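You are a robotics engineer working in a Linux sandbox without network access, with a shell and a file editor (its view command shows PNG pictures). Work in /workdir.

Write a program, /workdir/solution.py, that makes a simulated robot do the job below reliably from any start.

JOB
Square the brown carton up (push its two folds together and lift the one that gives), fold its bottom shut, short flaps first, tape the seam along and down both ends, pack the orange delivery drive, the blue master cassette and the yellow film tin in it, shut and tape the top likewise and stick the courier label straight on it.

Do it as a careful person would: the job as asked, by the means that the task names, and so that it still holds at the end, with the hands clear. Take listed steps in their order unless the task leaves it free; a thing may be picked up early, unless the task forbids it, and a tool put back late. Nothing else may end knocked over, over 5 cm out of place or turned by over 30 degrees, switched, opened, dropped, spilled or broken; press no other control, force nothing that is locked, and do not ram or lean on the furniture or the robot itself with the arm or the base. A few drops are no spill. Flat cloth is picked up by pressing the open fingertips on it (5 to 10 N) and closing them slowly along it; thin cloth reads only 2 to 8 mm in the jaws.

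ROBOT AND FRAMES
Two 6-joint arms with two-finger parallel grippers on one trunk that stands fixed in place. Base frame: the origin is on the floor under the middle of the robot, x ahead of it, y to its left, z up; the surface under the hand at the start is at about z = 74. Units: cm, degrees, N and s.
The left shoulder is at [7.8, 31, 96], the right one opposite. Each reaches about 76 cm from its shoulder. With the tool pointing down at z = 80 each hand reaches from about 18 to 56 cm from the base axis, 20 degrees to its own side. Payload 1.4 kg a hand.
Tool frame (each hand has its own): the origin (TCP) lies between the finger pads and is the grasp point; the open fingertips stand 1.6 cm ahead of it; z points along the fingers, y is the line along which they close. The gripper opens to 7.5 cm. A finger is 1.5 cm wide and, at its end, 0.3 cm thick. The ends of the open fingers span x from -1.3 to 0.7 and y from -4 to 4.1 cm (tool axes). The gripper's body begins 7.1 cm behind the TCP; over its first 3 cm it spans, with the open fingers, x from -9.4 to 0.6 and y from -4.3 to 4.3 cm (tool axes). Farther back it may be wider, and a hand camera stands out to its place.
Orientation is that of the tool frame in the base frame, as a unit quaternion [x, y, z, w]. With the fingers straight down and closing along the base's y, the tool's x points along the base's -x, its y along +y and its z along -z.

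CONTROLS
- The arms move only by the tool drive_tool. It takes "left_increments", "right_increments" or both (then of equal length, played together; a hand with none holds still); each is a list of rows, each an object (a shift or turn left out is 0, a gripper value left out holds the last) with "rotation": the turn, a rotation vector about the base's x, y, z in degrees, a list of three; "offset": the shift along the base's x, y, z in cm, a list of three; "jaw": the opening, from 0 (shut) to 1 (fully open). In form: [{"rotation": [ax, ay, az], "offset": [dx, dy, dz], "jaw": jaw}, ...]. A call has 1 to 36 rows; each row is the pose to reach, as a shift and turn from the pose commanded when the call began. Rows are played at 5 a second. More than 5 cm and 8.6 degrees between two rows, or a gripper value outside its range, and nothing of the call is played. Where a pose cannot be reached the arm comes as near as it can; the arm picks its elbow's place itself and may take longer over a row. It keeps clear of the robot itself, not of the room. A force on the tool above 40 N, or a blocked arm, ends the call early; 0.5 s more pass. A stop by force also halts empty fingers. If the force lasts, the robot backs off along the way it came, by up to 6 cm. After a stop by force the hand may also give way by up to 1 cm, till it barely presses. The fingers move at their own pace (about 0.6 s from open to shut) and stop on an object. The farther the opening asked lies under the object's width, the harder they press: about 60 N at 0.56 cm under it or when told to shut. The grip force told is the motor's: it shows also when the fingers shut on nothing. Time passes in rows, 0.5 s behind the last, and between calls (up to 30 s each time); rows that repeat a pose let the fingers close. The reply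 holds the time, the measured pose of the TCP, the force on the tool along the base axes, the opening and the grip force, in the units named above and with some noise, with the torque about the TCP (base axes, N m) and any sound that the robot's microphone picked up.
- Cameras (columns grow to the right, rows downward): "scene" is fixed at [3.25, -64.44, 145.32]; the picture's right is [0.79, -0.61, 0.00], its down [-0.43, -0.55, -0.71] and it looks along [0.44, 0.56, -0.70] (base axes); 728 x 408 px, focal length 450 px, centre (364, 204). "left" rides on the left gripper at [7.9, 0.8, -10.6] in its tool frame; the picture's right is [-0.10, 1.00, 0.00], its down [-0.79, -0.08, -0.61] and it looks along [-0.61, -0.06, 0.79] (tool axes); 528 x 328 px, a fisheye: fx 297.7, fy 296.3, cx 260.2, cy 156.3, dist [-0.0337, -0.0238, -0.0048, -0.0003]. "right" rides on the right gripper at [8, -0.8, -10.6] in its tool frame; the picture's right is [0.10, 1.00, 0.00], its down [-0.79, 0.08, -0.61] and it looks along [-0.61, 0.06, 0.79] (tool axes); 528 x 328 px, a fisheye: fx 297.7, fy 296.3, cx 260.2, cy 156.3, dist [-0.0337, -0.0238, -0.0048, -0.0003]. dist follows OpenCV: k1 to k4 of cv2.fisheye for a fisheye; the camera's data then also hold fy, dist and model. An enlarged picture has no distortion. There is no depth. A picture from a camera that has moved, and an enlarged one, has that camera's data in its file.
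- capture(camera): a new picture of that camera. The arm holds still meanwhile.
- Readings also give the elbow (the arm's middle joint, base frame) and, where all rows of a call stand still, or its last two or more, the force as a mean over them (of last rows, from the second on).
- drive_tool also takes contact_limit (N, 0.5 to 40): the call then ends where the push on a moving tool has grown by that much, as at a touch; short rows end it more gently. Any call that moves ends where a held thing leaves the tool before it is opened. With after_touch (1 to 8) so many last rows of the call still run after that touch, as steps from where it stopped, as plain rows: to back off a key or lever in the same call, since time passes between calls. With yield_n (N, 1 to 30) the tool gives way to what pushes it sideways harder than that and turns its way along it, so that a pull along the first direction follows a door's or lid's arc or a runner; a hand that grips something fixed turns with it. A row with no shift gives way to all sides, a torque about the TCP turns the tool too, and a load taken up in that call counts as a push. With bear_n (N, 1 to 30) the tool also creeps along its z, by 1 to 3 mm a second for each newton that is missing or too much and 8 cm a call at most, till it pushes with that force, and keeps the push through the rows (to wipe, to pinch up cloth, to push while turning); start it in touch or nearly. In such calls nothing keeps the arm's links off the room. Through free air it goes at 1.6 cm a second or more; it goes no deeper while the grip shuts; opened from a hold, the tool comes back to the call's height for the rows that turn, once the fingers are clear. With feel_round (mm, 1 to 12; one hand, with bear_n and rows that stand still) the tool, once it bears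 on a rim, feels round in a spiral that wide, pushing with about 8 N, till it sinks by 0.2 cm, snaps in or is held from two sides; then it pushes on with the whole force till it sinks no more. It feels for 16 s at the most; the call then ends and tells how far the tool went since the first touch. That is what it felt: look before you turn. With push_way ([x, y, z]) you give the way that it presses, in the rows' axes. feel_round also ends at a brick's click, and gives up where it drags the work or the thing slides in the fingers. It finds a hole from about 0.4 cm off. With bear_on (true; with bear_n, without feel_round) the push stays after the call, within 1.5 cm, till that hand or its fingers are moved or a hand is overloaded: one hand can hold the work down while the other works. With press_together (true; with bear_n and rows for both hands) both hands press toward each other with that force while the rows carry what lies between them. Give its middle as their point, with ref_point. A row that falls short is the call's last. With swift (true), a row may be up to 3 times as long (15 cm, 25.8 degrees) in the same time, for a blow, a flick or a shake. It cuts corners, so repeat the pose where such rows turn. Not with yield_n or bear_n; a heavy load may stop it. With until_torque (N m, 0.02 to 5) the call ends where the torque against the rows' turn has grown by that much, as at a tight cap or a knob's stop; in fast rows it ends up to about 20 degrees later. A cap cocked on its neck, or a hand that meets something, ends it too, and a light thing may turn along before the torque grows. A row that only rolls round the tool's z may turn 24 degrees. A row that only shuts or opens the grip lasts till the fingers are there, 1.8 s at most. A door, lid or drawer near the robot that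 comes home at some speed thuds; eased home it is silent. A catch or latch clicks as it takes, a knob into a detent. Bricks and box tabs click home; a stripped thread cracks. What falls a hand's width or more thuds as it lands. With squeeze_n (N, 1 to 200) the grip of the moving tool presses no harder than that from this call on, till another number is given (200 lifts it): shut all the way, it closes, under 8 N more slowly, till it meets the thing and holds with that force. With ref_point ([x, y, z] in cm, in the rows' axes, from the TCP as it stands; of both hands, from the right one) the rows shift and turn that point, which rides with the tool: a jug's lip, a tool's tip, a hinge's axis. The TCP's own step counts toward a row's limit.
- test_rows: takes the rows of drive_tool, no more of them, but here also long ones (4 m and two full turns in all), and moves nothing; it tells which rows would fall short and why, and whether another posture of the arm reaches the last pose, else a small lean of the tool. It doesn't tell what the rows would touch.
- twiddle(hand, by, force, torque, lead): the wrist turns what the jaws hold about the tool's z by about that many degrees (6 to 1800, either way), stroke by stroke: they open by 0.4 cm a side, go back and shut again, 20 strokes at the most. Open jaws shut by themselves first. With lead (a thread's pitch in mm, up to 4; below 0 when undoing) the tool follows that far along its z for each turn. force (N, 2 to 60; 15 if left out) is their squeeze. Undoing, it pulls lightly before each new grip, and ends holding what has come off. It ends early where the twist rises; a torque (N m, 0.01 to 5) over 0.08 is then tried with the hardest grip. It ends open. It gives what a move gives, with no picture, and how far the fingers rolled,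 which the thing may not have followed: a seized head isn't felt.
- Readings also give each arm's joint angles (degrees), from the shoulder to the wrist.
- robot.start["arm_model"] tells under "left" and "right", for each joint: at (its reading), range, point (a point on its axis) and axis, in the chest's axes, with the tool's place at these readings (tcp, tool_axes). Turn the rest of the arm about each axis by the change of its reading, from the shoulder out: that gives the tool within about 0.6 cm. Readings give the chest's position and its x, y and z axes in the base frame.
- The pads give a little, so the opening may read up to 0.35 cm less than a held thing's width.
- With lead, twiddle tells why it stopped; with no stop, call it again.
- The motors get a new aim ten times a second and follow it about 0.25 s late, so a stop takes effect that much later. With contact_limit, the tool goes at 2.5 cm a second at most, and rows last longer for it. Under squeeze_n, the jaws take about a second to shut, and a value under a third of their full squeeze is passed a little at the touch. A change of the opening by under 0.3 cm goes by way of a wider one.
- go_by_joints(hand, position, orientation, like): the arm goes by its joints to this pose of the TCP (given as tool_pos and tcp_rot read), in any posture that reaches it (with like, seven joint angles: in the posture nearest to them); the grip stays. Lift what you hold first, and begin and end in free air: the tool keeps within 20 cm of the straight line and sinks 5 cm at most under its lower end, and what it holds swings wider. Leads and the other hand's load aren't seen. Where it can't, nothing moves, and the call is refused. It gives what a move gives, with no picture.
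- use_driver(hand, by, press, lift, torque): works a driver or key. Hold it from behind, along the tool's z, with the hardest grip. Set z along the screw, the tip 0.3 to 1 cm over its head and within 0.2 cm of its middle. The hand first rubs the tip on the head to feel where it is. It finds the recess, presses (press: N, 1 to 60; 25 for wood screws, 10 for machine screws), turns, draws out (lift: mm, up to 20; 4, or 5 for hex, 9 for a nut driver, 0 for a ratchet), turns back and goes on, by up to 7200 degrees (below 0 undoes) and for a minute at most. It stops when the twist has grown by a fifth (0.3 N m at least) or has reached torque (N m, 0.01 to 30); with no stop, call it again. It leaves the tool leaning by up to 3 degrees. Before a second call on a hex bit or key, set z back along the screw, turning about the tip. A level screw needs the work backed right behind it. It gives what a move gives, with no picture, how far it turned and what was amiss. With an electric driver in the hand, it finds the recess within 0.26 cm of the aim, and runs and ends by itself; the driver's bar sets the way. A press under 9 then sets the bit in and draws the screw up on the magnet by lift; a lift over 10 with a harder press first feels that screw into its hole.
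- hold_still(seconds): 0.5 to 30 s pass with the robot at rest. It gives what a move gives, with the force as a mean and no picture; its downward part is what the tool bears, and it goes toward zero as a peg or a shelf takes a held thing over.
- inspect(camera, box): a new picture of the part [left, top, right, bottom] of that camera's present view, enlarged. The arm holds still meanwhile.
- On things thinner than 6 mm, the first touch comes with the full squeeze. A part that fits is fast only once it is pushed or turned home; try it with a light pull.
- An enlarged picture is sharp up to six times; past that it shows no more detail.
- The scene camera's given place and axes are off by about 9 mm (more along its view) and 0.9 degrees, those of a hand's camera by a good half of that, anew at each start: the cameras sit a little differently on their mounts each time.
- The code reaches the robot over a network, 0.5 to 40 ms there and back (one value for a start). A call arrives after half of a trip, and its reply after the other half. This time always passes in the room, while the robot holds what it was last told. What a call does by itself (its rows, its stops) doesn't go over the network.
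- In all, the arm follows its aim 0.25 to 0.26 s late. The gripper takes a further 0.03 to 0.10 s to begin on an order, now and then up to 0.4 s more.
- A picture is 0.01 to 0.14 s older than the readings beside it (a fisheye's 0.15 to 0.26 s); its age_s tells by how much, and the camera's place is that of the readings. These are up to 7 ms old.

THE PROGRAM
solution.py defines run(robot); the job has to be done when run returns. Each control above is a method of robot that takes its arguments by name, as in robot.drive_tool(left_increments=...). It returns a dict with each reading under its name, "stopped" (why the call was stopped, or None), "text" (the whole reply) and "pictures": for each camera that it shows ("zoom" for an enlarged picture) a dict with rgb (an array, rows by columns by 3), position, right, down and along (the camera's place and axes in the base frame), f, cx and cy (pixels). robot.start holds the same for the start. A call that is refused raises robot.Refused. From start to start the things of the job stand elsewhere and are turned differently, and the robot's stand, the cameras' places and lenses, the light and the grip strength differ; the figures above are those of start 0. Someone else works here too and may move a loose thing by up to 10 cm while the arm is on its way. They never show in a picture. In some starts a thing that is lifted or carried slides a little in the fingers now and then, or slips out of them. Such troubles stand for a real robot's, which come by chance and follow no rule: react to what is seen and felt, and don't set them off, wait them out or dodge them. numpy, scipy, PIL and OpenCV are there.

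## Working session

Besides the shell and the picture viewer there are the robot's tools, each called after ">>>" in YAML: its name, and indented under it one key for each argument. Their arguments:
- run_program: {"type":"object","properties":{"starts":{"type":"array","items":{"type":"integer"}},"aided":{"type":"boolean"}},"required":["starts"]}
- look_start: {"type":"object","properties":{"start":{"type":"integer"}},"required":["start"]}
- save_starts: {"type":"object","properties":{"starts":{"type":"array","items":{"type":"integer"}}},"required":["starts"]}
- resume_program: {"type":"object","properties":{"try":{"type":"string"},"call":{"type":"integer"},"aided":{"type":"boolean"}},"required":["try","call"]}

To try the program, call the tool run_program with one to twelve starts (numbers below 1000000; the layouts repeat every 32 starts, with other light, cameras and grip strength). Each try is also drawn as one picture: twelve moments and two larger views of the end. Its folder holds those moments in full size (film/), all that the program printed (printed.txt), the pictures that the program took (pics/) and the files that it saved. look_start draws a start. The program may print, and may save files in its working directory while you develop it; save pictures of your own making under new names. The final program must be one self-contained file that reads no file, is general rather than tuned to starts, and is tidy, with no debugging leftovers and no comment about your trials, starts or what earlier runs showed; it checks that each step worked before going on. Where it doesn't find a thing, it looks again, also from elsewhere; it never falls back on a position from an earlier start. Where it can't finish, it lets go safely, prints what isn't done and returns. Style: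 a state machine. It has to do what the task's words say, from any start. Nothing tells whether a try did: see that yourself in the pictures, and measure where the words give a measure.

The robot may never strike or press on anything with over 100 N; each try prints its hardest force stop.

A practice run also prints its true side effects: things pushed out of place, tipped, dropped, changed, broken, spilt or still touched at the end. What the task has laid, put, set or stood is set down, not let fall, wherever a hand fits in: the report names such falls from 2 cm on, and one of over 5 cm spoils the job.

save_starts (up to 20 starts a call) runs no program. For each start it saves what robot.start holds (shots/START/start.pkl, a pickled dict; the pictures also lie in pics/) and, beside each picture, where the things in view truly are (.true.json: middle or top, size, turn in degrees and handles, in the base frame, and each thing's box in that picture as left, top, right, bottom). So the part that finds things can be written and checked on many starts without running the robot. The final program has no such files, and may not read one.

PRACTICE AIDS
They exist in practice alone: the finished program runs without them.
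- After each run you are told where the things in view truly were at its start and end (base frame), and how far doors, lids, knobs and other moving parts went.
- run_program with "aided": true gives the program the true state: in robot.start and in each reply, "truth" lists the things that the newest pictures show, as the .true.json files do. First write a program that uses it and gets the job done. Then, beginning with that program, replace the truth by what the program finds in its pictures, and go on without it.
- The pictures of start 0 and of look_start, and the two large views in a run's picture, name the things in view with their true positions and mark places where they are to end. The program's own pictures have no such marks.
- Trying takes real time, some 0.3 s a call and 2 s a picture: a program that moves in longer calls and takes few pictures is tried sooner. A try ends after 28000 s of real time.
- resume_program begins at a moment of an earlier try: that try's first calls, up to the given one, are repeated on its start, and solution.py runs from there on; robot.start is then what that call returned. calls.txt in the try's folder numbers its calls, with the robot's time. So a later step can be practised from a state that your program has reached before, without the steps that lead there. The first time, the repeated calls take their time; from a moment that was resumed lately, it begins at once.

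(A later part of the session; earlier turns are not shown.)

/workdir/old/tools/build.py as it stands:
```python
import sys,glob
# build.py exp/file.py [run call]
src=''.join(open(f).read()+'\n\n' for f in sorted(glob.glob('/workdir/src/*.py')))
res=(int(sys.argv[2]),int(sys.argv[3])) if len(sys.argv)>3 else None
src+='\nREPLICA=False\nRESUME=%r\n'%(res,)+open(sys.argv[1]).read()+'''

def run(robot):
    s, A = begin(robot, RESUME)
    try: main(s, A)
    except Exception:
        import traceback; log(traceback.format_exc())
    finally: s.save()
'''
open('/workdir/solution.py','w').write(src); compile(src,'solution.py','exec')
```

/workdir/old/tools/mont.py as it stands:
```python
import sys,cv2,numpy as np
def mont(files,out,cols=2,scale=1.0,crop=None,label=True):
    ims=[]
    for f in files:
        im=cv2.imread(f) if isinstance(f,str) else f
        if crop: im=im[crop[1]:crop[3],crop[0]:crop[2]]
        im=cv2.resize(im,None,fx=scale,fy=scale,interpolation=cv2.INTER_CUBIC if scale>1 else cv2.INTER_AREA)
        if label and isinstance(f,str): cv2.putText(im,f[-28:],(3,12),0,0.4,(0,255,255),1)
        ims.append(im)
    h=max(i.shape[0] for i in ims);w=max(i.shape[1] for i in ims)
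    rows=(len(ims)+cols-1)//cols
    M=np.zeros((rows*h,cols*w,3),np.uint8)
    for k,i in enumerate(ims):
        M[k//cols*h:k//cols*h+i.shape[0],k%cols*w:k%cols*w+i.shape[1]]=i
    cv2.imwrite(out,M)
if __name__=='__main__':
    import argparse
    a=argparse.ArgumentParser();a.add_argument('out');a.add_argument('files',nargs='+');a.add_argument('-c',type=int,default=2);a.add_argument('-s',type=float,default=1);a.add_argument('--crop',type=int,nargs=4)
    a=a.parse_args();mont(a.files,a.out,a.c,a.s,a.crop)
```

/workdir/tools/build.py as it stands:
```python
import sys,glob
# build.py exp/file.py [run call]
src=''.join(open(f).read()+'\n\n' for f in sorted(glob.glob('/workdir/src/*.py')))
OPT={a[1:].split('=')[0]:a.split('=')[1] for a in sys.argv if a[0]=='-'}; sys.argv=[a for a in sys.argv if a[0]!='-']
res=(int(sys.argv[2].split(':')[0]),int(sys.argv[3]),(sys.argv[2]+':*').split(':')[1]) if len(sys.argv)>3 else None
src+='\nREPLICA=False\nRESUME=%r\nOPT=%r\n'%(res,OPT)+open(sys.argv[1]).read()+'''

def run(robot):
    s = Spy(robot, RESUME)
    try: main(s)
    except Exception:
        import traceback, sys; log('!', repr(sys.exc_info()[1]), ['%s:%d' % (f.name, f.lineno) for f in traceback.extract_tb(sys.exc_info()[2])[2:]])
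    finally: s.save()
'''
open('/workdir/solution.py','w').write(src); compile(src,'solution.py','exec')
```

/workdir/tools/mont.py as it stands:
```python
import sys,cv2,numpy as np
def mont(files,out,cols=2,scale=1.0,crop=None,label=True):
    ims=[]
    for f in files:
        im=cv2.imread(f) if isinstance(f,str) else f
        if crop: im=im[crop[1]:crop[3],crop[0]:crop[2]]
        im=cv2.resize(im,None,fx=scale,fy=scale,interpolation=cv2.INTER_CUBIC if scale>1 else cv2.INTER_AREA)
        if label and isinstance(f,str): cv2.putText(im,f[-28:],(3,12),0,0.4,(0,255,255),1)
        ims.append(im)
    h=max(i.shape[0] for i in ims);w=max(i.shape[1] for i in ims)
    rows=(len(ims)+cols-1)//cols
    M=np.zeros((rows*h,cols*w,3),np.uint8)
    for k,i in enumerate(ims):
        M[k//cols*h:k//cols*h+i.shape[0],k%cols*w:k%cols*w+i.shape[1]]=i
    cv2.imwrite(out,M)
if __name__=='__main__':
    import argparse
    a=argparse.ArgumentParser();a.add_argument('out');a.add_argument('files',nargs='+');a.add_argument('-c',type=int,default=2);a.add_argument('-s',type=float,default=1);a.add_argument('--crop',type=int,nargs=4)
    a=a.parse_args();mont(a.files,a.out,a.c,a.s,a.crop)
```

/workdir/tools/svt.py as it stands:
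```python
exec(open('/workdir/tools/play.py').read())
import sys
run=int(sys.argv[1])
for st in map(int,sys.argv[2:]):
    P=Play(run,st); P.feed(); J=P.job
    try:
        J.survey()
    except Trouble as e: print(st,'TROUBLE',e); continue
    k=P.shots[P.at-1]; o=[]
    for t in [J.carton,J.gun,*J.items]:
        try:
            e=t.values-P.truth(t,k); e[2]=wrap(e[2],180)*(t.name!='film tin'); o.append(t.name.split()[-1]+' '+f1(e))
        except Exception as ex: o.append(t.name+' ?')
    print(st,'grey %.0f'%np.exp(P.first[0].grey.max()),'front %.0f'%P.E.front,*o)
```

```bash
cd /workdir && sed -i 's/        J.survey()/        J.eyes.survey(J.carton,[J.gun,J.feeder,*J.items])/; s/\[J.carton,J.gun,\*J.items\]/[J.carton,J.gun,J.feeder,*J.items]/' tools/svt.py && timeout 550 python3 tools/svt.py 83 136 58; head -12 tools/lib.py; cat runs/083_start136*/shares.txt | head -12
```

```text
136 grey 246 front 38 carton 0.0,-0.2,0.0,0.0 gun 1.0,-0.3,1.0 feeder 0.5,-0.5,-13.0 drive -0.4,-0.1,1.0 tin 0.1,-0.3,0.0 cassette -0.4,0.2,-1.0
58 grey 230 front 28 carton 0.4,0.3,0.2,0.0 gun 0.6,0.4,-5.0 feeder 0.3,0.3,0.0 drive 0.2,0.5,0.0 tin -0.3,0.7,-0.0 cassette 0.4,0.5,-1.0
import glob as _g
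for _f in sorted(_g.glob('/workdir/'+__import__('os').environ.get('SRC','src')+'/*.py')): exec(compile(open(_f).read(),_f,'exec'))
import json
def load_start(n):
    d=pickle.load(open(f'/workdir/shots/{n}/start.pkl','rb')); T={}
    for c in ['scene','left','right']:
        for t in json.load(open(f'/workdir/shots/{n}/pics/000_{c}.true.json'))['things']: T[t['name'].replace('brown carton ','').replace('brown ','')]=t
    return d,T
def rundir(n): return glob.glob('/workdir/runs/%03d_start%d'%n if isinstance(n,tuple) else '/workdir/runs/%03d_*'%n)[0]
def load_rec(n): return {r['n']:r for r in pickle.load(open(rundir(n)+'/rec.pkl','rb'))}
def load_pic(n,k,rec=None):
    r=(rec or load_rec(n))[k]; p=dict(next(iter(r['reply']['pictures'].values())))
40 tape gun 0.71 0.3,-0.7,0.5
43 label feeder 0.33 0.7,0.0,3.5
48 label feeder 0.62 0.1,-0.5,-0.3
51 delivery drive 0.59 0.0,0.1,0.1
54 film tin 0.56 0.4,-0.4,0.0
57 master cassette 0.91 0.2,0.1,0.2
60 tape gun 0.68 0.0,-0.6,0.2
70 tape gun 0.65 0.1,-0.3,0.6
74 delivery drive 0.72 -0.1,0.2,-0.2
83 delivery drive 0.44 -0.1,0.4,0.1
88 film tin 0.31 2.0,0.8,0.0
93 film tin 0.31 1.2,1.2,0.0
```

```bash
cd /workdir && python3 tools/build.py exp/a2.py && cp -r src old/src_084
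```

```text
(no output)
```

>>> run_program:
  starts: [136,129,133,134,138,140,141,142,143,144,145,147]
  aided: true

```text
start 136: the program ran to its end; ended at 942 s after 685 calls; force stops 0; side effects: none; picture: runs/084_start136/film.png
truly, at the start (base frame, cm): brown carton middle [50.8, -12.1, 74.2], turned -113.0 degrees; orange delivery drive middle [47.9, 9.6, 75.0], turned -103.0 degrees; brown carton inside top [46.9, -10.5, 80.8], turned -113.0 degrees; blue master cassette middle [60.4, 19.3, 74.8], turned 157.0 degrees; yellow film tin middle [70.9, -5.2, 75.0], turned -121.0 degrees; courier label middle [76.5, 15.0, 81.5], turned -113.0 degrees; brown carton back bottom flap middle [38.2, -21.0, 75.0], turned to 0.0 degrees (shut 90.0, open 0.0); brown carton right bottom flap middle [37.2, -24.3, 74.4], turned to -0.0 degrees (shut 90.0, open 0.0); brown carton back wall middle [45.7, -24.1, 75.0], turned to 178.0 degrees (shut 90.0, open 0.0); brown carton front bottom flap middle [43.3, -9.0, 74.2], turned to 0.0 degrees (shut 90.0, open 0.0); brown carton left bottom flap middle [45.0, -5.9, 74.8], turned to 0.0 degrees (shut 90.0, open 0.0); brown carton left wall middle [52.1, -8.9, 74.8], turned to 2.0 degrees (shut 90.0, open 0.0); brown carton back top flap middle [53.2, -27.3, 75.0], turned to 0.0 degrees (shut 90.0, open 0.0); brown carton front top flap middle [58.3, -15.3, 74.2], turned to 0.0 degrees (shut 90.0, open 0.0); brown carton left top flap middle [59.3, -11.9, 74.8], turned to 0.0 degrees (shut 90.0, open 0.0); red tape gun middle [59.1, -45.0, 76.9], turned -1.0 degrees
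truly, at the end (base frame, cm): brown carton middle [44.3, -8.0, 79.0], turned 156.0 degrees; courier label middle [46.9, -1.9, 84.0], turned -113.0 degrees; red tape gun middle [58.6, -45.6, 76.9], turned 0.0 degrees; brown carton front top flap middle [45.7, -5.0, 83.8], turned to 90.3 degrees (shut 90.0, open 0.0); brown carton right top flap middle [40.7, 1.0, 83.4], turned to 90.0 degrees (shut 90.0, open 0.0); brown carton right wall middle [37.7, 2.3, 79.0], turned to 89.1 degrees (shut 90.0, open 0.0); brown carton back wall middle [49.6, 4.2, 79.0], turned to 90.9 degrees (shut 90.0, open 0.0); brown carton back top flap middle [48.3, 1.2, 83.8], turned to 90.3 degrees (shut 90.0, open 0.0); yellow t-shirt middle [62.8, 56.3, 77.2], its own corners (two of the hem, then the upper outer ends) [[60.4, 53.6, 74.1], [61.4, 59.4, 74.1], [59.9, 65.4, 74.1], [67.4, 51.6, 74.1]], the middle of its top edge [64.0, 58.0, 79.8], 20% lying open; brown carton left wall middle [56.3, -6.1, 79.0], turned to 89.1 degrees (shut 90.0, open 0.0)
truly, parts that move: brown carton back bottom flap turns from 90 (shut) to 0 (open) degrees: 0 at the start, -2 to 90.8 on the way, 90 at the end; brown carton right bottom flap turns from 90 (shut) to 0 (open) degrees: -0 at the start, -0 to 157.6 on the way, 91.2 at the end; brown carton back wall turns from 90 (shut) to 0 (open) degrees: 178 at the start, 67.4 to 178 on the way, 90.9 at the end; brown carton front bottom flap turns from 90 (shut) to 0 (open) degrees: 0 at the start, -1.9 to 90.8 on the way, 90 at the end; brown carton left bottom flap turns from 90 (shut) to 0 (open) degrees: 0 at the start, 0 to 160.2 on the way, 89.7 at the end; brown carton left wall turns from 90 (shut) to 0 (open) degrees: 2 at the start, 2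 to 112.6 on the way, 89.1 at the end; brown carton back top flap turns from 90 (shut) to 0 (open) degrees: 0 at the start, -2.5 to 90.4 on the way, 90.3 at the end; brown carton front top flap turns from 90 (shut) to 0 (open) degrees: 0 at the start, -1.5 to 90.4 on the way, 90.3 at the end

start 129: the program ran to its end; ended at 821 s after 582 calls; force stops 0; side effects: none; picture: runs/084_start129/film.png
truly, at the start (base frame, cm): brown carton middle [38.0, -11.9, 74.2], turned -103.0 degrees; orange delivery drive middle [31.9, 6.8, 75.0], turned -97.0 degrees; brown carton inside top [33.9, -11.0, 80.8], turned -103.0 degrees; blue master cassette middle [43.5, 7.5, 74.8], turned 37.0 degrees; yellow film tin middle [38.3, 23.0, 75.0], turned -98.0 degrees; courier label middle [58.1, 11.6, 81.5], turned -97.0 degrees; brown carton front bottom flap middle [30.0, -10.1, 74.2], turned to 0.0 degrees (shut 90.0, open 0.0); brown carton left bottom flap middle [31.2, -6.8, 74.8], turned to 0.0 degrees (shut 90.0, open 0.0); brown carton left wall middle [38.7, -8.5, 74.8], turned to 2.0 degrees (shut 90.0, open 0.0); brown carton back bottom flap middle [27.2, -22.8, 75.0], turned to 0.0 degrees (shut 90.0, open 0.0); brown carton back wall middle [35.1, -24.6, 75.0], turned to 178.0 degrees (shut 90.0, open 0.0); brown carton right bottom flap middle [26.8, -26.3, 74.4], turned to -0.0 degrees (shut 90.0, open 0.0); brown carton left top flap middle [46.3, -10.2, 74.8], turned to 0.0 degrees (shut 90.0, open 0.0); brown carton right wall middle [34.3, -28.0, 74.4], turned to 2.0 degrees (shut 90.0, open 0.0); brown carton front top flap middle [45.9, -13.7, 74.2], turned to 0.0 degrees (shut 90.0, open 0.0); brown carton back top flap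 middle [43.1, -26.4, 75.0], turned to 0.0 degrees (shut 90.0, open 0.0)
truly, at the end (base frame, cm): brown carton middle [46.2, 2.0, 79.0], turned -26.0 degrees; courier label middle [44.1, -4.1, 84.0], turned -114.0 degrees; red tape gun middle [44.3, -42.4, 76.9], turned 3.0 degrees; yellow t-shirt middle [47.8, 56.3, 77.2], its own corners (two of the hem, then the upper outer ends) [[45.4, 53.6, 74.1], [46.4, 59.4, 74.1], [44.9, 65.4, 74.1], [52.4, 51.6, 74.1]], the middle of its top edge [49.0, 58.0, 79.8], 20% lying open; brown carton back wall middle [41.0, -10.4, 79.0], turned to 93.0 degrees (shut 90.0, open 0.0); brown carton back top flap middle [42.4, -7.4, 83.8], turned to 90.2 degrees (shut 90.0, open 0.0); brown carton left top flap middle [37.4, -1.1, 83.4], turned to 90.0 degrees (shut 90.0, open 0.0); brown carton right wall middle [52.8, -8.6, 79.0], turned to 87.0 degrees (shut 90.0, open 0.0); brown carton front top flap middle [44.7, -1.0, 83.8], turned to 90.3 degrees (shut 90.0, open 0.0); brown carton left wall middle [34.4, 0.2, 79.0], turned to 87.0 degrees (shut 90.0, open 0.0); label feeder middle [61.3, 11.2, 77.7], turned -97.0 degrees; carton leaflet middle [72.9, -21.5, 87.3], turned -90.0 degrees
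truly, parts that move: brown carton front bottom flap turns from 90 (shut) to 0 (open) degrees: 0 at the start, -2.8 to 90.6 on the way, 90.2 at the end; brown carton left bottom flap turns from 90 (shut) to 0 (open) degrees: 0 at the start, 0 to 159.9 on the way, 89.6 at the end; brown carton left wall turns from 90 (shut) to 0 (open) degrees: 2 at the start, 2 to 112.8 on the way, 87 at the end; brown carton back bottom flap turns from 90 (shut) to 0 (open) degrees: 0 at the start, -1.9 to 90.6 on the way, 90 at the end; brown carton back wall turns from 90 (shut) to 0 (open) degrees: 178 at the start, 67.2 to 178 on the way, 93 at the end; brown carton right bottom flap turns from 90 (shut) to 0 (open) degrees: -0 at the start, -0 to 157.4 on the way, 89.8 at the end; brown carton left top flap turns from 90 (shut) to 0 (open) degrees: 0 at the start, 0 to 159.6 on the way, 90 at the end; brown carton right wall turns from 90 (shut) to 0 (open) degrees: 2 at the start, 2 to 112.8 on the way, 87 at the end

start 133: the program ran to its end; ended at 785 s after 571 calls; force stops 0; side effects: none; picture: runs/084_start133/film.png
truly, at the start (base frame, cm): brown carton middle [52.1, -6.4, 74.2], turned -93.0 degrees; orange delivery drive middle [38.9, 9.4, 75.0], turned 58.0 degrees; brown carton inside top [47.9, -6.2, 80.8], turned -93.0 degrees; blue master cassette middle [40.5, 21.5, 74.8], turned -37.0 degrees; yellow film tin middle [53.3, 9.1, 75.0], turned 163.0 degrees; courier label middle [62.1, 20.7, 81.5], turned -57.0 degrees; brown carton back bottom flap middle [43.3, -19.0, 75.0], turned to 0.0 degrees (shut 90.0, open 0.0); brown carton front bottom flap middle [44.0, -6.0, 74.2], turned to 0.0 degrees (shut 90.0, open 0.0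); brown carton left bottom flap middle [44.6, -2.5, 74.8], turned to 0.0 degrees (shut 90.0, open 0.0); brown carton back wall middle [51.4, -19.4, 75.0], turned to 178.0 degrees (shut 90.0, open 0.0); brown carton left wall middle [52.3, -2.9, 74.8], turned to 2.0 degrees (shut 90.0, open 0.0); brown carton back top flap middle [59.6, -19.8, 75.0], turned to 0.0 degrees (shut 90.0, open 0.0); brown carton front top flap middle [60.3, -6.9, 74.2], turned to 0.0 degrees (shut 90.0, open 0.0); brown carton left top flap middle [60.1, -3.3, 74.8], turned to 0.0 degrees (shut 90.0, open 0.0); red tape gun middle [48.1, -37.0, 76.9], turned 1.0 degrees; label feeder middle [64.8, 22.5, 77.7], turned -57.0 degrees
truly, at the end (base frame, cm): brown carton middle [40.7, -10.3, 79.0], turned 154.0 degrees; courier label middle [44.0, -4.3, 84.0], turned -115.0 degrees; red tape gun middle [48.4, -37.4, 76.9], turned 1.0 degrees; brown carton front top flap middle [42.2, -7.3, 83.8], turned to 90.2 degrees (shut 90.0, open 0.0); brown carton left top flap middle [49.4, -7.4, 83.4], turned to 90.0 degrees (shut 90.0, open 0.0); brown carton front bottom flap middle [42.2, -7.3, 74.2], turned to 90.0 degrees (shut 90.0, open 0.0); brown carton right top flap middle [37.3, -1.0, 83.3], turned to 91.3 degrees (shut 90.0, open 0.0); yellow t-shirt middle [52.8, 61.3, 77.2], its own corners (two of the hem, then the upper outer ends) [[50.4, 58.6, 74.1], [51.4, 64.4, 74.1], [49.9, 70.4, 74.1], [57.4, 56.6, 74.1]], the middle of its top edge [54.0, 63.0, 79.8], 20% lying open; brown carton left wall middle [52.5, -8.7, 79.0], turned to 87.0 degrees (shut 90.0, open 0.0); brown carton back top flap middle [44.6, -1.0, 83.8], turned to 90.3 degrees (shut 90.0, open 0.0); label feeder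 middle [64.8, 22.5, 77.7], turned -57.0 degrees; brown carton right wall middle [34.2, 0.4, 79.0], turned to 87.0 degrees (shut 90.0, open 0.0); brown carton back wall middle [46.0, 2.0, 79.0], turned to 93.0 degrees (shut 90.0, open 0.0)
truly, parts that move: brown carton back bottom flap turns from 90 (shut) to 0 (open) degrees: 0 at the start, -2.2 to 90.7 on the way, 90 at the end; brown carton front bottom flap turns from 90 (shut) to 0 (open) degrees: 0 at the start, -1.8 to 90.7 on the way, 90 at the end; brown carton left bottom flap turns from 90 (shut) to 0 (open) degrees: 0 at the start, 0 to 159.8 on the way, 89.8 at the end; brown carton back wall turns from 90 (shut) to 0 (open) degrees: 178 at the start, 68.3 to 178 on the way, 93 at the end; brown carton left wall turns from 90 (shut) to 0 (open) degrees: 2 at the start, 2 to 111.7 on the way, 87 at the end; brown carton back top flap turns from 90 (shut) to 0 (open) degrees: 0 at the start, -1.3 to 90.4 on the way, 90.3 at the end; brown carton front top flap turns from 90 (shut) to 0 (open) degrees: 0 at the start, -1.5 to 90.4 on the way, 90.2 at the end; brown carton left top flap turns from 90 (shut) to 0 (open) degrees: 0 at the start, 0 to 158 on the way, 90 at the end

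start 134: the program ran to its end; ended at 956 s after 656 calls; force stops 0; side effects: none; picture: runs/084_start134/film.png
truly, at the start (base frame, cm): brown carton middle [47.1, -2.8, 74.2], turned -85.0 degrees; orange delivery drive middle [34.3, 20.8, 75.0], turned 9.0 degrees; brown carton inside top [42.9, -3.2, 80.8], turned -85.0 degrees; blue master cassette middle [48.5, 30.5, 74.8], turned 48.0 degrees; yellow film tin middle [45.0, 14.4, 75.0], turned 175.0 degrees; courier label middle [62.4, 26.8, 81.5], turned -116.0 degrees; brown carton left bottom flap middle [39.1, 0.0, 74.8], turned to 0.0 degrees (shut 90.0, open 0.0); brown carton front bottom flap middle [39.0, -3.5, 74.2], turned to 0.0 degrees (shut 90.0, open 0.0); brown carton back bottom flap middle [40.2, -16.5, 75.0], turned to 0.0 degrees (shut 90.0, open 0.0); brown carton left wall middle [46.8, 0.7, 74.8], turned to 2.0 degrees (shut 90.0, open 0.0); brown carton back wall middle [48.3, -15.7, 75.0], turned to 178.0 degrees (shut 90.0, open 0.0); brown carton left top flap middle [54.5, 1.4, 74.8], turned to 0.0 degrees (shut 90.0, open 0.0); brown carton front top flap middle [55.2, -2.1, 74.2], turned to 0.0 degrees (shut 90.0, open 0.0); brown carton back top flap middle [56.4, -15.0, 75.0], turned to 0.0 degrees (shut 90.0, open 0.0); red tape gun middle [50.1, -31.9, 76.9], turned 6.0 degrees
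truly, at the end (base frame, cm): brown carton middle [47.7, 1.1, 79.0], turned -26.0 degrees; courier label middle [45.7, -5.6, 84.0], turned -114.0 degrees; red tape gun middle [50.2, -32.4, 76.9], turned 6.0 degrees; brown carton back wall middle [42.5, -11.3, 79.0], turned to 93.0 degrees (shut 90.0, open 0.0); brown carton back top flap middle [43.9, -8.3, 83.8], turned to 90.2 degrees (shut 90.0, open 0.0); brown carton right top flap middle [51.2, -8.2, 83.4], turned to 90.0 degrees (shut 90.0, open 0.0); brown carton left top flap middle [39.0, -2.0, 83.4], turned to 90.0 degrees (shut 90.0, open 0.0); brown carton right wall middle [54.3, -9.5, 79.0], turned to 87.0 degrees (shut 90.0, open 0.0); brown carton front top flap middle [46.2, -1.9, 83.8], turned to 90.3 degrees (shut 90.0, open 0.0); label feeder middle [65.3, 25.4, 77.7], turned -116.0 degrees; brown carton left wall middle [35.9, -0.7, 79.0], turned to 87.0 degrees (shut 90.0, open 0.0); yellow t-shirt middle [52.8, 66.3, 77.2], its own corners (two of the hem, then the upper outer ends) [[50.4, 63.6, 74.1], [51.4, 69.4, 74.1], [49.9, 75.4, 74.1], [57.4, 61.6, 74.1]], the middle of its top edge [54.0, 68.0, 79.8], 20% lying open
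truly, parts that move: brown carton left bottom flap turns from 90 (shut) to 0 (open) degrees: 0 at the start, 0 to 159.1 on the way, 89.9 at the end; brown carton front bottom flap turns from 90 (shut) to 0 (open) degrees: 0 at the start, -2.2 to 90.7 on the way, 90 at the end; brown carton back bottom flap turns from 90 (shut) to 0 (open) degrees: 0 at the start, -2.3 to 90.8 on the way, 90 at the end; brown carton left wall turns from 90 (shut) to 0 (open) degrees: 2 at the start, 2 to 112.2 on the way, 87 at the end; brown carton back wall turns from 90 (shut) to 0 (open) degrees: 178 at the start, 67.8 to 178 on the way, 93 at the end; brown carton left top flap turns from 90 (shut) to 0 (open) degrees: 0 at the start, 0 to 160 on the way, 90 at the end; brown carton front top flap turns from 90 (shut) to 0 (open) degrees: 0 at the start, -1.5 to 90.4 on the way, 90.3 at the end; brown carton back top flap turns from 90 (shut) to 0 (open) degrees: 0 at the start, -1.5 to 90.4 on the way, 90.2 at the end

start 138: the program ran to its end; ended at 1035 s after 745 calls; force stops 0; side effects: none; picture: runs/084_start138/film.png
truly, at the start (base frame, cm): brown carton middle [42.6, -16.1, 74.2], turned -70.0 degrees; orange delivery drive middle [39.6, 14.1, 75.0], turned -82.0 degrees; brown carton inside top [38.6, -17.5, 80.8], turned -70.0 degrees; blue master cassette middle [52.8, 25.6, 74.8], turned -83.0 degrees; yellow film tin middle [35.1, 1.7, 75.0], turned 42.0 degrees; courier label middle [56.1, 7.6, 81.5], turned -92.0 degrees; brown carton left bottom flap middle [34.1, -15.4, 74.8], turned to 0.0 degrees (shut 90.0, open 0.0); brown carton front bottom flap middle [34.9, -18.8, 74.2], turned to 0.0 degrees (shut 90.0, open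 0.0); brown carton left wall middle [41.4, -12.8, 74.8], turned to 2.0 degrees (shut 90.0, open 0.0); brown carton back bottom flap middle [39.3, -31.0, 75.0], turned to 0.0 degrees (shut 90.0, open 0.0); brown carton back wall middle [46.9, -28.3, 75.0], turned to 178.0 degrees (shut 90.0, open 0.0); brown carton left top flap middle [48.7, -10.2, 74.8], turned to 0.0 degrees (shut 90.0, open 0.0); brown carton front top flap middle [50.2, -13.3, 74.2], turned to 0.0 degrees (shut 90.0, open 0.0); brown carton right bottom flap middle [40.8, -34.2, 74.4], turned to -0.0 degrees (shut 90.0, open 0.0); brown carton back top flap middle [54.6, -25.6, 75.0], turned to 0.0 degrees (shut 90.0, open 0.0); red tape gun middle [45.9, -45.0, 76.9], turned 0.0 degrees
truly, at the end (base frame, cm): brown carton middle [46.5, 0.8, 79.0], turned -25.0 degrees; courier label middle [44.6, -5.3, 84.0], turned -115.0 degrees; red tape gun middle [46.6, -45.7, 76.9], turned 1.0 degrees; brown carton back wall middle [40.9, -11.3, 79.0], turned to 90.5 degrees (shut 90.0, open 0.0); brown carton back top flap middle [42.3, -8.3, 83.8], turned to 90.2 degrees (shut 90.0, open 0.0); yellow t-shirt middle [52.8, 56.3, 77.2], its own corners (two of the hem, then the upper outer ends) [[50.4, 53.6, 74.1], [51.4, 59.4, 74.1], [49.9, 65.4, 74.1], [57.4, 51.6, 74.1]], the middle of its top edge [54.0, 58.0, 79.8], 20% lying open; brown carton left top flap middle [37.5, -2.3, 83.4], turned to 90.0 degrees (shut 90.0, open 0.0); brown carton back bottom flap middle [42.3, -8.3, 74.2], turned to 90.0 degrees (shut 90.0, open 0.0); brown carton right wall middle [52.9, -9.6, 79.0], turned to 89.5 degrees (shut 90.0, open 0.0); brown carton front top flap middle [45.1, -2.2, 83.8], turned to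 90.3 degrees (shut 90.0, open 0.0); brown carton left wall middle [34.5, -0.9, 79.0], turned to 89.5 degrees (shut 90.0, open 0.0); label feeder middle [59.4, 7.5, 77.7], turned -92.0 degrees; carton leaflet middle [74.9, -25.4, 87.3], turned -94.0 degrees
truly, parts that move: brown carton left bottom flap turns from 90 (shut) to 0 (open) degrees: 0 at the start, 0 to 158.2 on the way, 89.7 at the end; brown carton front bottom flap turns from 90 (shut) to 0 (open) degrees: 0 at the start, -3.9 to 90.4 on the way, 90 at the end; brown carton left wall turns from 90 (shut) to 0 (open) degrees: 2 at the start, 2 to 112.8 on the way, 89.5 at the end; brown carton back bottom flap turns from 90 (shut) to 0 (open) degrees: 0 at the start, -4.3 to 90.4 on the way, 90 at the end; brown carton back wall turns from 90 (shut) to 0 (open) degrees: 178 at the start, 67.2 to 178 on the way, 90.5 at the end; brown carton left top flap turns from 90 (shut) to 0 (open) degrees: 0 at the start, -9.1 to 159.6 on the way, 90 at the end; brown carton front top flap turns from 90 (shut) to 0 (open) degrees: 0 at the start, -1.5 to 90.4 on the way, 90.3 at the end; brown carton right bottom flap turns from 90 (shut) to 0 (open) degrees: -0 at the start, -0 to 138.9 on the way, 89.7 at the end

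start 140: the program ran to its end; ended at 936 s after 676 calls; force stops 3, the hardest at 40 N; side effects: none; picture: runs/084_start140/film.png
truly, at the start (base frame, cm): brown carton middle [46.7, -7.3, 74.2], turned -94.0 degrees; orange delivery drive middle [38.6, 14.6, 75.0], turned -168.0 degrees; brown carton inside top [42.5, -6.9, 80.8], turned -94.0 degrees; blue master cassette middle [49.5, 10.2, 74.8], turned -102.0 degrees; yellow film tin middle [58.3, 9.6, 75.0], turned -57.0 degrees; courier label middle [69.3, 10.1, 81.5], turned -83.0 degrees; brown carton back bottom flap middle [37.6, -19.6, 75.0], turned to 0.0 degrees (shut 90.0, open 0.0); brown carton front bottom flap middle [38.6, -6.6, 74.2], turned to 0.0 degrees (shut 90.0, open 0.0); brown carton left bottom flap middle [39.2, -3.2, 74.8], turned to 0.0 degrees (shut 90.0, open 0.0); brown carton right bottom flap middle [37.7, -23.1, 74.4], turned to -0.0 degrees (shut 90.0, open 0.0); brown carton back wall middle [45.7, -20.2, 75.0], turned to 178.0 degrees (shut 90.0, open 0.0); brown carton left wall middle [46.9, -3.8, 74.8], turned to 2.0 degrees (shut 90.0, open 0.0); brown carton right wall middle [45.4, -23.7, 74.4], turned to 2.0 degrees (shut 90.0, open 0.0); brown carton back top flap middle [53.8, -20.9, 75.0], turned to 0.0 degrees (shut 90.0, open 0.0); brown carton front top flap middle [54.8, -7.9, 74.2], turned to 0.0 degrees (shut 90.0, open 0.0); brown carton left top flap middle [54.7, -4.4, 74.8], turned to 0.0 degrees (shut 90.0, open 0.0)
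truly, at the end (base frame, cm): brown carton middle [46.2, 1.2, 79.0], turned -27.0 degrees; courier label middle [44.2, -4.5, 84.0], turned -116.0 degrees; red tape gun middle [53.1, -44.3, 76.9], turned 0.0 degrees; brown carton back wall middle [40.8, -11.1, 79.0], turned to 93.0 degrees (shut 90.0, open 0.0); brown carton back top flap middle [42.3, -8.1, 83.8], turned to 90.1 degrees (shut 90.0, open 0.0); brown carton right top flap middle [49.6, -8.2, 83.4], turned to 90.0 degrees (shut 90.0, open 0.0); yellow t-shirt middle [57.8, 56.3, 77.2], its own corners (two of the hem, then the upper outer ends) [[55.4, 53.6, 74.1], [56.4, 59.4, 74.1], [54.9, 65.4, 74.1], [62.4, 51.6, 74.1]], the middle of its top edge [59.0, 58.0, 79.8], 20% lying open; brown carton back bottom flap middle [42.3, -8.1, 74.2], turned to 90.0 degrees (shut 90.0, open 0.0); brown carton left top flap middle [37.4, -1.7, 83.4], turned to 90.0 degrees (shut 90.0, open 0.0); brown carton right wall middle [52.6, -9.5, 79.0], turned to 87.0 degrees (shut 90.0, open 0.0); brown carton front top flap middle [44.7, -1.8, 83.8], turned to 90.3 degrees (shut 90.0, open 0.0); brown carton left wall middle [34.4, -0.4, 79.0], turned to 87.0 degrees (shut 90.0, open 0.0)
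truly, parts that move: brown carton back bottom flap turns from 90 (shut) to 0 (open) degrees: 0 at the start, -2.1 to 90.7 on the way, 90 at the end; brown carton front bottom flap turns from 90 (shut) to 0 (open) degrees: 0 at the start, -2.5 to 90.6 on the way, 90 at the end; brown carton left bottom flap turns from 90 (shut) to 0 (open) degrees: 0 at the start, 0 to 158.3 on the way, 89.8 at the end; brown carton right bottom flap turns from 90 (shut) to 0 (open) degrees: -0 at the start, -0 to 158.3 on the way, 89.8 at the end; brown carton back wall turns from 90 (shut) to 0 (open) degrees: 178 at the start, 68.5 to 178 on the way, 93 at the end; brown carton left wall turns from 90 (shut) to 0 (open) degrees: 2 at the start, 2 to 111.5 on the way, 87 at the end; brown carton right wall turns from 90 (shut) to 0 (open) degrees: 2 at the start, 2 to 111.5 on the way, 87 at the end; brown carton back top flap turns from 90 (shut) to 0 (open) degrees: 0 at the start, -1.5 to 90.4 on the way, 90.1 at the end

start 141: the program ran to its end; ended at 801 s after 587 calls; force stops 0; side effects: none; picture: runs/084_start141/film.png
truly, at the start (base frame, cm): brown carton middle [40.9, -4.3, 74.2], turned -82.0 degrees; orange delivery drive middle [53.6, 27.8, 75.0], turned -125.0 degrees; brown carton inside top [36.7, -4.9, 80.8], turned -82.0 degrees; blue master cassette middle [40.1, 17.4, 74.8], turned -180.0 degrees; yellow film tin middle [42.9, 26.2, 75.0], turned -175.0 degrees; courier label middle [63.9, 27.0, 81.5], turned -88.0 degrees; brown carton front bottom flap middle [32.8, -5.4, 74.2], turned to 0.0 degrees (shut 90.0, open 0.0); brown carton left bottom flap middle [32.7, -1.9, 74.8], turned to 0.0 degrees (shut 90.0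, open 0.0); brown carton back bottom flap middle [34.5, -18.3, 75.0], turned to 0.0 degrees (shut 90.0, open 0.0); brown carton left wall middle [40.4, -0.9, 74.8], turned to 2.0 degrees (shut 90.0, open 0.0); brown carton back wall middle [42.6, -17.2, 75.0], turned to 178.0 degrees (shut 90.0, open 0.0); brown carton left top flap middle [48.1, 0.2, 74.8], turned to 0.0 degrees (shut 90.0, open 0.0); brown carton front top flap middle [48.9, -3.3, 74.2], turned to 0.0 degrees (shut 90.0, open 0.0); brown carton back top flap middle [50.7, -16.1, 75.0], turned to 0.0 degrees (shut 90.0, open 0.0); red tape gun middle [45.7, -33.5, 76.9], turned -1.0 degrees; label feeder middle [67.2, 27.1, 77.7], turned -88.0 degrees
truly, at the end (base frame, cm): brown carton middle [41.0, -9.9, 79.0], turned 154.0 degrees; courier label middle [44.2, -3.9, 84.0], turned -114.0 degrees; red tape gun middle [45.4, -33.7, 76.9], turned 0.0 degrees; brown carton front top flap middle [42.5, -7.0, 83.8], turned to 90.3 degrees (shut 90.0, open 0.0); brown carton left top flap middle [49.8, -6.9, 83.4], turned to 89.9 degrees (shut 90.0, open 0.0); brown carton front bottom flap middle [42.5, -7.0, 74.2], turned to 90.0 degrees (shut 90.0, open 0.0); brown carton right top flap middle [37.6, -0.7, 83.3], turned to 91.2 degrees (shut 90.0, open 0.0); brown carton left wall middle [52.8, -8.2, 79.0], turned to 87.0 degrees (shut 90.0, open 0.0); brown carton back top flap middle [44.8, -0.6, 83.8], turned to 90.3 degrees (shut 90.0, open 0.0); brown carton right wall middle [34.5, 0.7, 79.0], turned to 87.0 degrees (shut 90.0, open 0.0); label feeder middle [67.2, 27.1, 77.7], turned -88.0 degrees; brown carton back wall middle [46.3, 2.3, 79.0], turned to 93.0 degrees (shut 90.0, open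 0.0); yellow t-shirt middle [52.8, 66.3, 77.2], its own corners (two of the hem, then the upper outer ends) [[50.4, 63.6, 74.1], [51.4, 69.4, 74.1], [49.9, 75.4, 74.1], [57.4, 61.6, 74.1]], the middle of its top edge [54.0, 68.0, 79.8], 20% lying open
truly, parts that move: brown carton front bottom flap turns from 90 (shut) to 0 (open) degrees: 0 at the start, -2.6 to 90.7 on the way, 90 at the end; brown carton left bottom flap turns from 90 (shut) to 0 (open) degrees: 0 at the start, 0 to 158.2 on the way, 89.7 at the end; brown carton back bottom flap turns from 90 (shut) to 0 (open) degrees: 0 at the start, -1.9 to 90.7 on the way, 90 at the end; brown carton left wall turns from 90 (shut) to 0 (open) degrees: 2 at the start, 2 to 111.6 on the way, 87 at the end; brown carton back wall turns from 90 (shut) to 0 (open) degrees: 178 at the start, 68.4 to 178 on the way, 93 at the end; brown carton left top flap turns from 90 (shut) to 0 (open) degrees: 0 at the start, 0 to 156.9 on the way, 89.9 at the end; brown carton front top flap turns from 90 (shut) to 0 (open) degrees: 0 at the start, -1.4 to 90.4 on the way, 90.3 at the end; brown carton back top flap turns from 90 (shut) to 0 (open) degrees: 0 at the start, -2.2 to 90.4 on the way, 90.3 at the end

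start 142: the program ran to its end; ended at 823 s after 584 calls; force stops 0; side effects: none; picture: runs/084_start142/film.png
truly, at the start (base frame, cm): brown carton middle [39.8, -14.3, 74.2], turned -108.0 degrees; orange delivery drive middle [42.7, 17.4, 75.0], turned 93.0 degrees; brown carton inside top [35.8, -13.0, 80.8], turned -108.0 degrees; blue master cassette middle [49.1, 5.3, 74.8], turned -117.0 degrees; yellow film tin middle [61.7, 2.5, 75.0], turned 89.0 degrees; courier label middle [63.0, 17.0, 81.5], turned -69.0 degrees; brown carton left bottom flap middle [33.6, -8.6, 74.8], turned to 0.0 degrees (shut 90.0, open 0.0); brown carton front bottom flap middle [32.1, -11.8, 74.2], turned to 0.0 degrees (shut 90.0, open 0.0); brown carton left wall middle [40.9, -11.0, 74.8], turned to 2.0 degrees (shut 90.0, open 0.0); brown carton back bottom flap middle [28.0, -24.1, 75.0], turned to 0.0 degrees (shut 90.0, open 0.0); brown carton back wall middle [35.8, -26.7, 75.0], turned to 178.0 degrees (shut 90.0, open 0.0); brown carton right bottom flap middle [27.3, -27.6, 74.4], turned to -0.0 degrees (shut 90.0, open 0.0); brown carton left top flap middle [48.3, -13.4, 74.8], turned to 0.0 degrees (shut 90.0, open 0.0); brown carton front top flap middle [47.5, -16.8, 74.2], turned to 0.0 degrees (shut 90.0, open 0.0); brown carton right wall middle [34.7, -30.0, 74.4], turned to 2.0 degrees (shut 90.0, open 0.0); brown carton back top flap middle [43.5, -29.2, 75.0], turned to 0.0 degrees (shut 90.0, open 0.0)
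truly, at the end (base frame, cm): brown carton middle [41.1, -10.0, 79.0], turned 154.0 degrees; courier label middle [44.7, -4.1, 84.1], turned -116.0 degrees; red tape gun middle [48.1, -43.9, 76.9], turned 15.0 degrees; brown carton front top flap middle [42.5, -7.1, 83.8], turned to 90.3 degrees (shut 90.0, open 0.0); yellow t-shirt middle [52.8, 56.3, 77.2], its own corners (two of the hem, then the upper outer ends) [[50.4, 53.6, 74.1], [51.4, 59.4, 74.1], [49.9, 65.4, 74.1], [57.4, 51.6, 74.1]], the middle of its top edge [54.0, 58.0, 79.8], 20% lying open; brown carton front bottom flap middle [42.5, -7.1, 74.2], turned to 90.0 degrees (shut 90.0, open 0.0); brown carton right top flap middle [37.6, -0.7, 83.3], turned to 91.2 degrees (shut 90.0, open 0.0); brown carton left wall middle [52.9, -8.4, 79.0], turned to 87.0 degrees (shut 90.0, open 0.0); brown carton back top flap middle [44.9, -0.8, 83.8], turned to 90.3 degrees (shut 90.0, open 0.0); brown carton right wall middle [34.6, 0.6, 79.0], turned to 87.0 degrees (shut 90.0, open 0.0); brown carton back wall middle [46.4, 2.2, 79.0], turned to 93.0 degrees (shut 90.0, open 0.0); label feeder middle [66.1, 18.2, 77.7], turned -70.0 degrees
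truly, parts that move: brown carton left bottom flap turns from 90 (shut) to 0 (open) degrees: 0 at the start, 0 to 159 on the way, 89.8 at the end; brown carton front bottom flap turns from 90 (shut) to 0 (open) degrees: 0 at the start, -2.5 to 90.7 on the way, 90 at the end; brown carton left wall turns from 90 (shut) to 0 (open) degrees: 2 at the start, 2 to 112.4 on the way, 87 at the end; brown carton back bottom flap turns from 90 (shut) to 0 (open) degrees: 0 at the start, -4.8 to 90.7 on the way, 90 at the end; brown carton back wall turns from 90 (shut) to 0 (open) degrees: 178 at the start, 67.6 to 178 on the way, 93 at the end; brown carton right bottom flap turns from 90 (shut) to 0 (open) degrees: -0 at the start, -0 to 158 on the way, 89.8 at the end; brown carton left top flap turns from 90 (shut) to 0 (open) degrees: 0 at the start, 0 to 157.4 on the way, 90 at the end; brown carton front top flap turns from 90 (shut) to 0 (open) degrees: 0 at the start, -1.5 to 90.4 on the way, 90.3 at the end

start 143: the program ran to its end; ended at 874 s after 629 calls; force stops 0; side effects: none; picture: runs/084_start143/film.png
truly, at the start (base frame, cm): brown carton middle [43.5, -7.0, 74.2], turned -63.0 degrees; orange delivery drive middle [35.7, 20.0, 75.0], turned -57.0 degrees; brown carton inside top [39.8, -8.9, 80.8], turned -63.0 degrees; blue master cassette middle [47.2, 24.7, 74.8], turned 168.0 degrees; yellow film tin middle [49.4, 11.1, 75.0], turned 46.0 degrees; courier label middle [64.0, 22.1, 81.5], turned -100.0 degrees; brown carton left bottom flap middle [35.0, -7.4, 74.8], turned to 0.0 degrees (shut 90.0, open 0.0); brown carton front bottom flap middle [36.3, -10.7, 74.2], turned to 0.0 degrees (shut 90.0, open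 0.0); brown carton left wall middle [41.9, -3.9, 74.8], turned to 2.0 degrees (shut 90.0, open 0.0); brown carton back bottom flap middle [42.1, -22.3, 75.0], turned to 0.0 degrees (shut 90.0, open 0.0); brown carton back wall middle [49.4, -18.6, 75.0], turned to 178.0 degrees (shut 90.0, open 0.0); brown carton left top flap middle [48.8, -0.4, 74.8], turned to 0.0 degrees (shut 90.0, open 0.0); brown carton front top flap middle [50.8, -3.4, 74.2], turned to 0.0 degrees (shut 90.0, open 0.0); brown carton back top flap middle [56.6, -15.0, 75.0], turned to 0.0 degrees (shut 90.0, open 0.0); brown carton right top flap middle [57.9, -18.3, 74.4], turned to -0.0 degrees (shut 90.0, open 0.0); red tape gun middle [46.6, -36.5, 76.9], turned 1.0 degrees
truly, at the end (base frame, cm): brown carton middle [41.4, -10.2, 79.0], turned 157.0 degrees; courier label middle [44.3, -4.5, 84.0], turned -113.0 degrees; red tape gun middle [47.1, -37.2, 76.9], turned 1.0 degrees; brown carton front top flap middle [42.7, -7.1, 83.8], turned to 90.3 degrees (shut 90.0, open 0.0); brown carton left top flap middle [50.2, -6.7, 83.4], turned to 89.9 degrees (shut 90.0, open 0.0); brown carton right top flap middle [37.6, -1.3, 83.4], turned to 89.9 degrees (shut 90.0, open 0.0); brown carton front bottom flap middle [42.7, -7.1, 74.2], turned to 90.0 degrees (shut 90.0, open 0.0); yellow t-shirt middle [52.8, 61.3, 77.2], its own corners (two of the hem, then the upper outer ends) [[50.4, 58.6, 74.1], [51.4, 64.4, 74.1], [49.9, 70.4, 74.1], [57.4, 56.6, 74.1]], the middle of its top edge [54.0, 63.0, 79.8], 20% lying open; brown carton left wall middle [53.3, -7.9, 79.0], turned to 88.9 degrees (shut 90.0, open 0.0); brown carton back top flap middle [45.1, -0.8, 83.8], turned to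 90.3 degrees (shut 90.0, open 0.0); brown carton right wall middle [34.6, 0.0, 79.0], turned to 88.9 degrees (shut 90.0, open 0.0); brown carton back wall middle [46.4, 2.2, 79.0], turned to 91.1 degrees (shut 90.0, open 0.0); label feeder middle [67.3, 21.5, 77.7], turned -100.0 degrees
truly, parts that move: brown carton left bottom flap turns from 90 (shut) to 0 (open) degrees: 0 at the start, 0 to 158.3 on the way, 89.8 at the end; brown carton front bottom flap turns from 90 (shut) to 0 (open) degrees: 0 at the start, -2.4 to 90.7 on the way, 90 at the end; brown carton left wall turns from 90 (shut) to 0 (open) degrees: 2 at the start, 2 to 113.2 on the way, 88.9 at the end; brown carton back bottom flap turns from 90 (shut) to 0 (open) degrees: 0 at the start, -1.6 to 90.7 on the way, 90 at the end; brown carton back wall turns from 90 (shut) to 0 (open) degrees: 178 at the start, 66.8 to 178 on the way, 91.1 at the end; brown carton left top flap turns from 90 (shut) to 0 (open) degrees: 0 at the start, -1.4 to 157.2 on the way, 89.9 at the end; brown carton front top flap turns from 90 (shut) to 0 (open) degrees: 0 at the start, -1.5 to 90.5 on the way, 90.3 at the end; brown carton back top flap turns from 90 (shut) to 0 (open) degrees: 0 at the start, -1.4 to 90.4 on the way, 90.3 at the end

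start 144: the program ran to its end; ended at 888 s after 642 calls; force stops 0; side effects: none; picture: runs/084_start144/film.png
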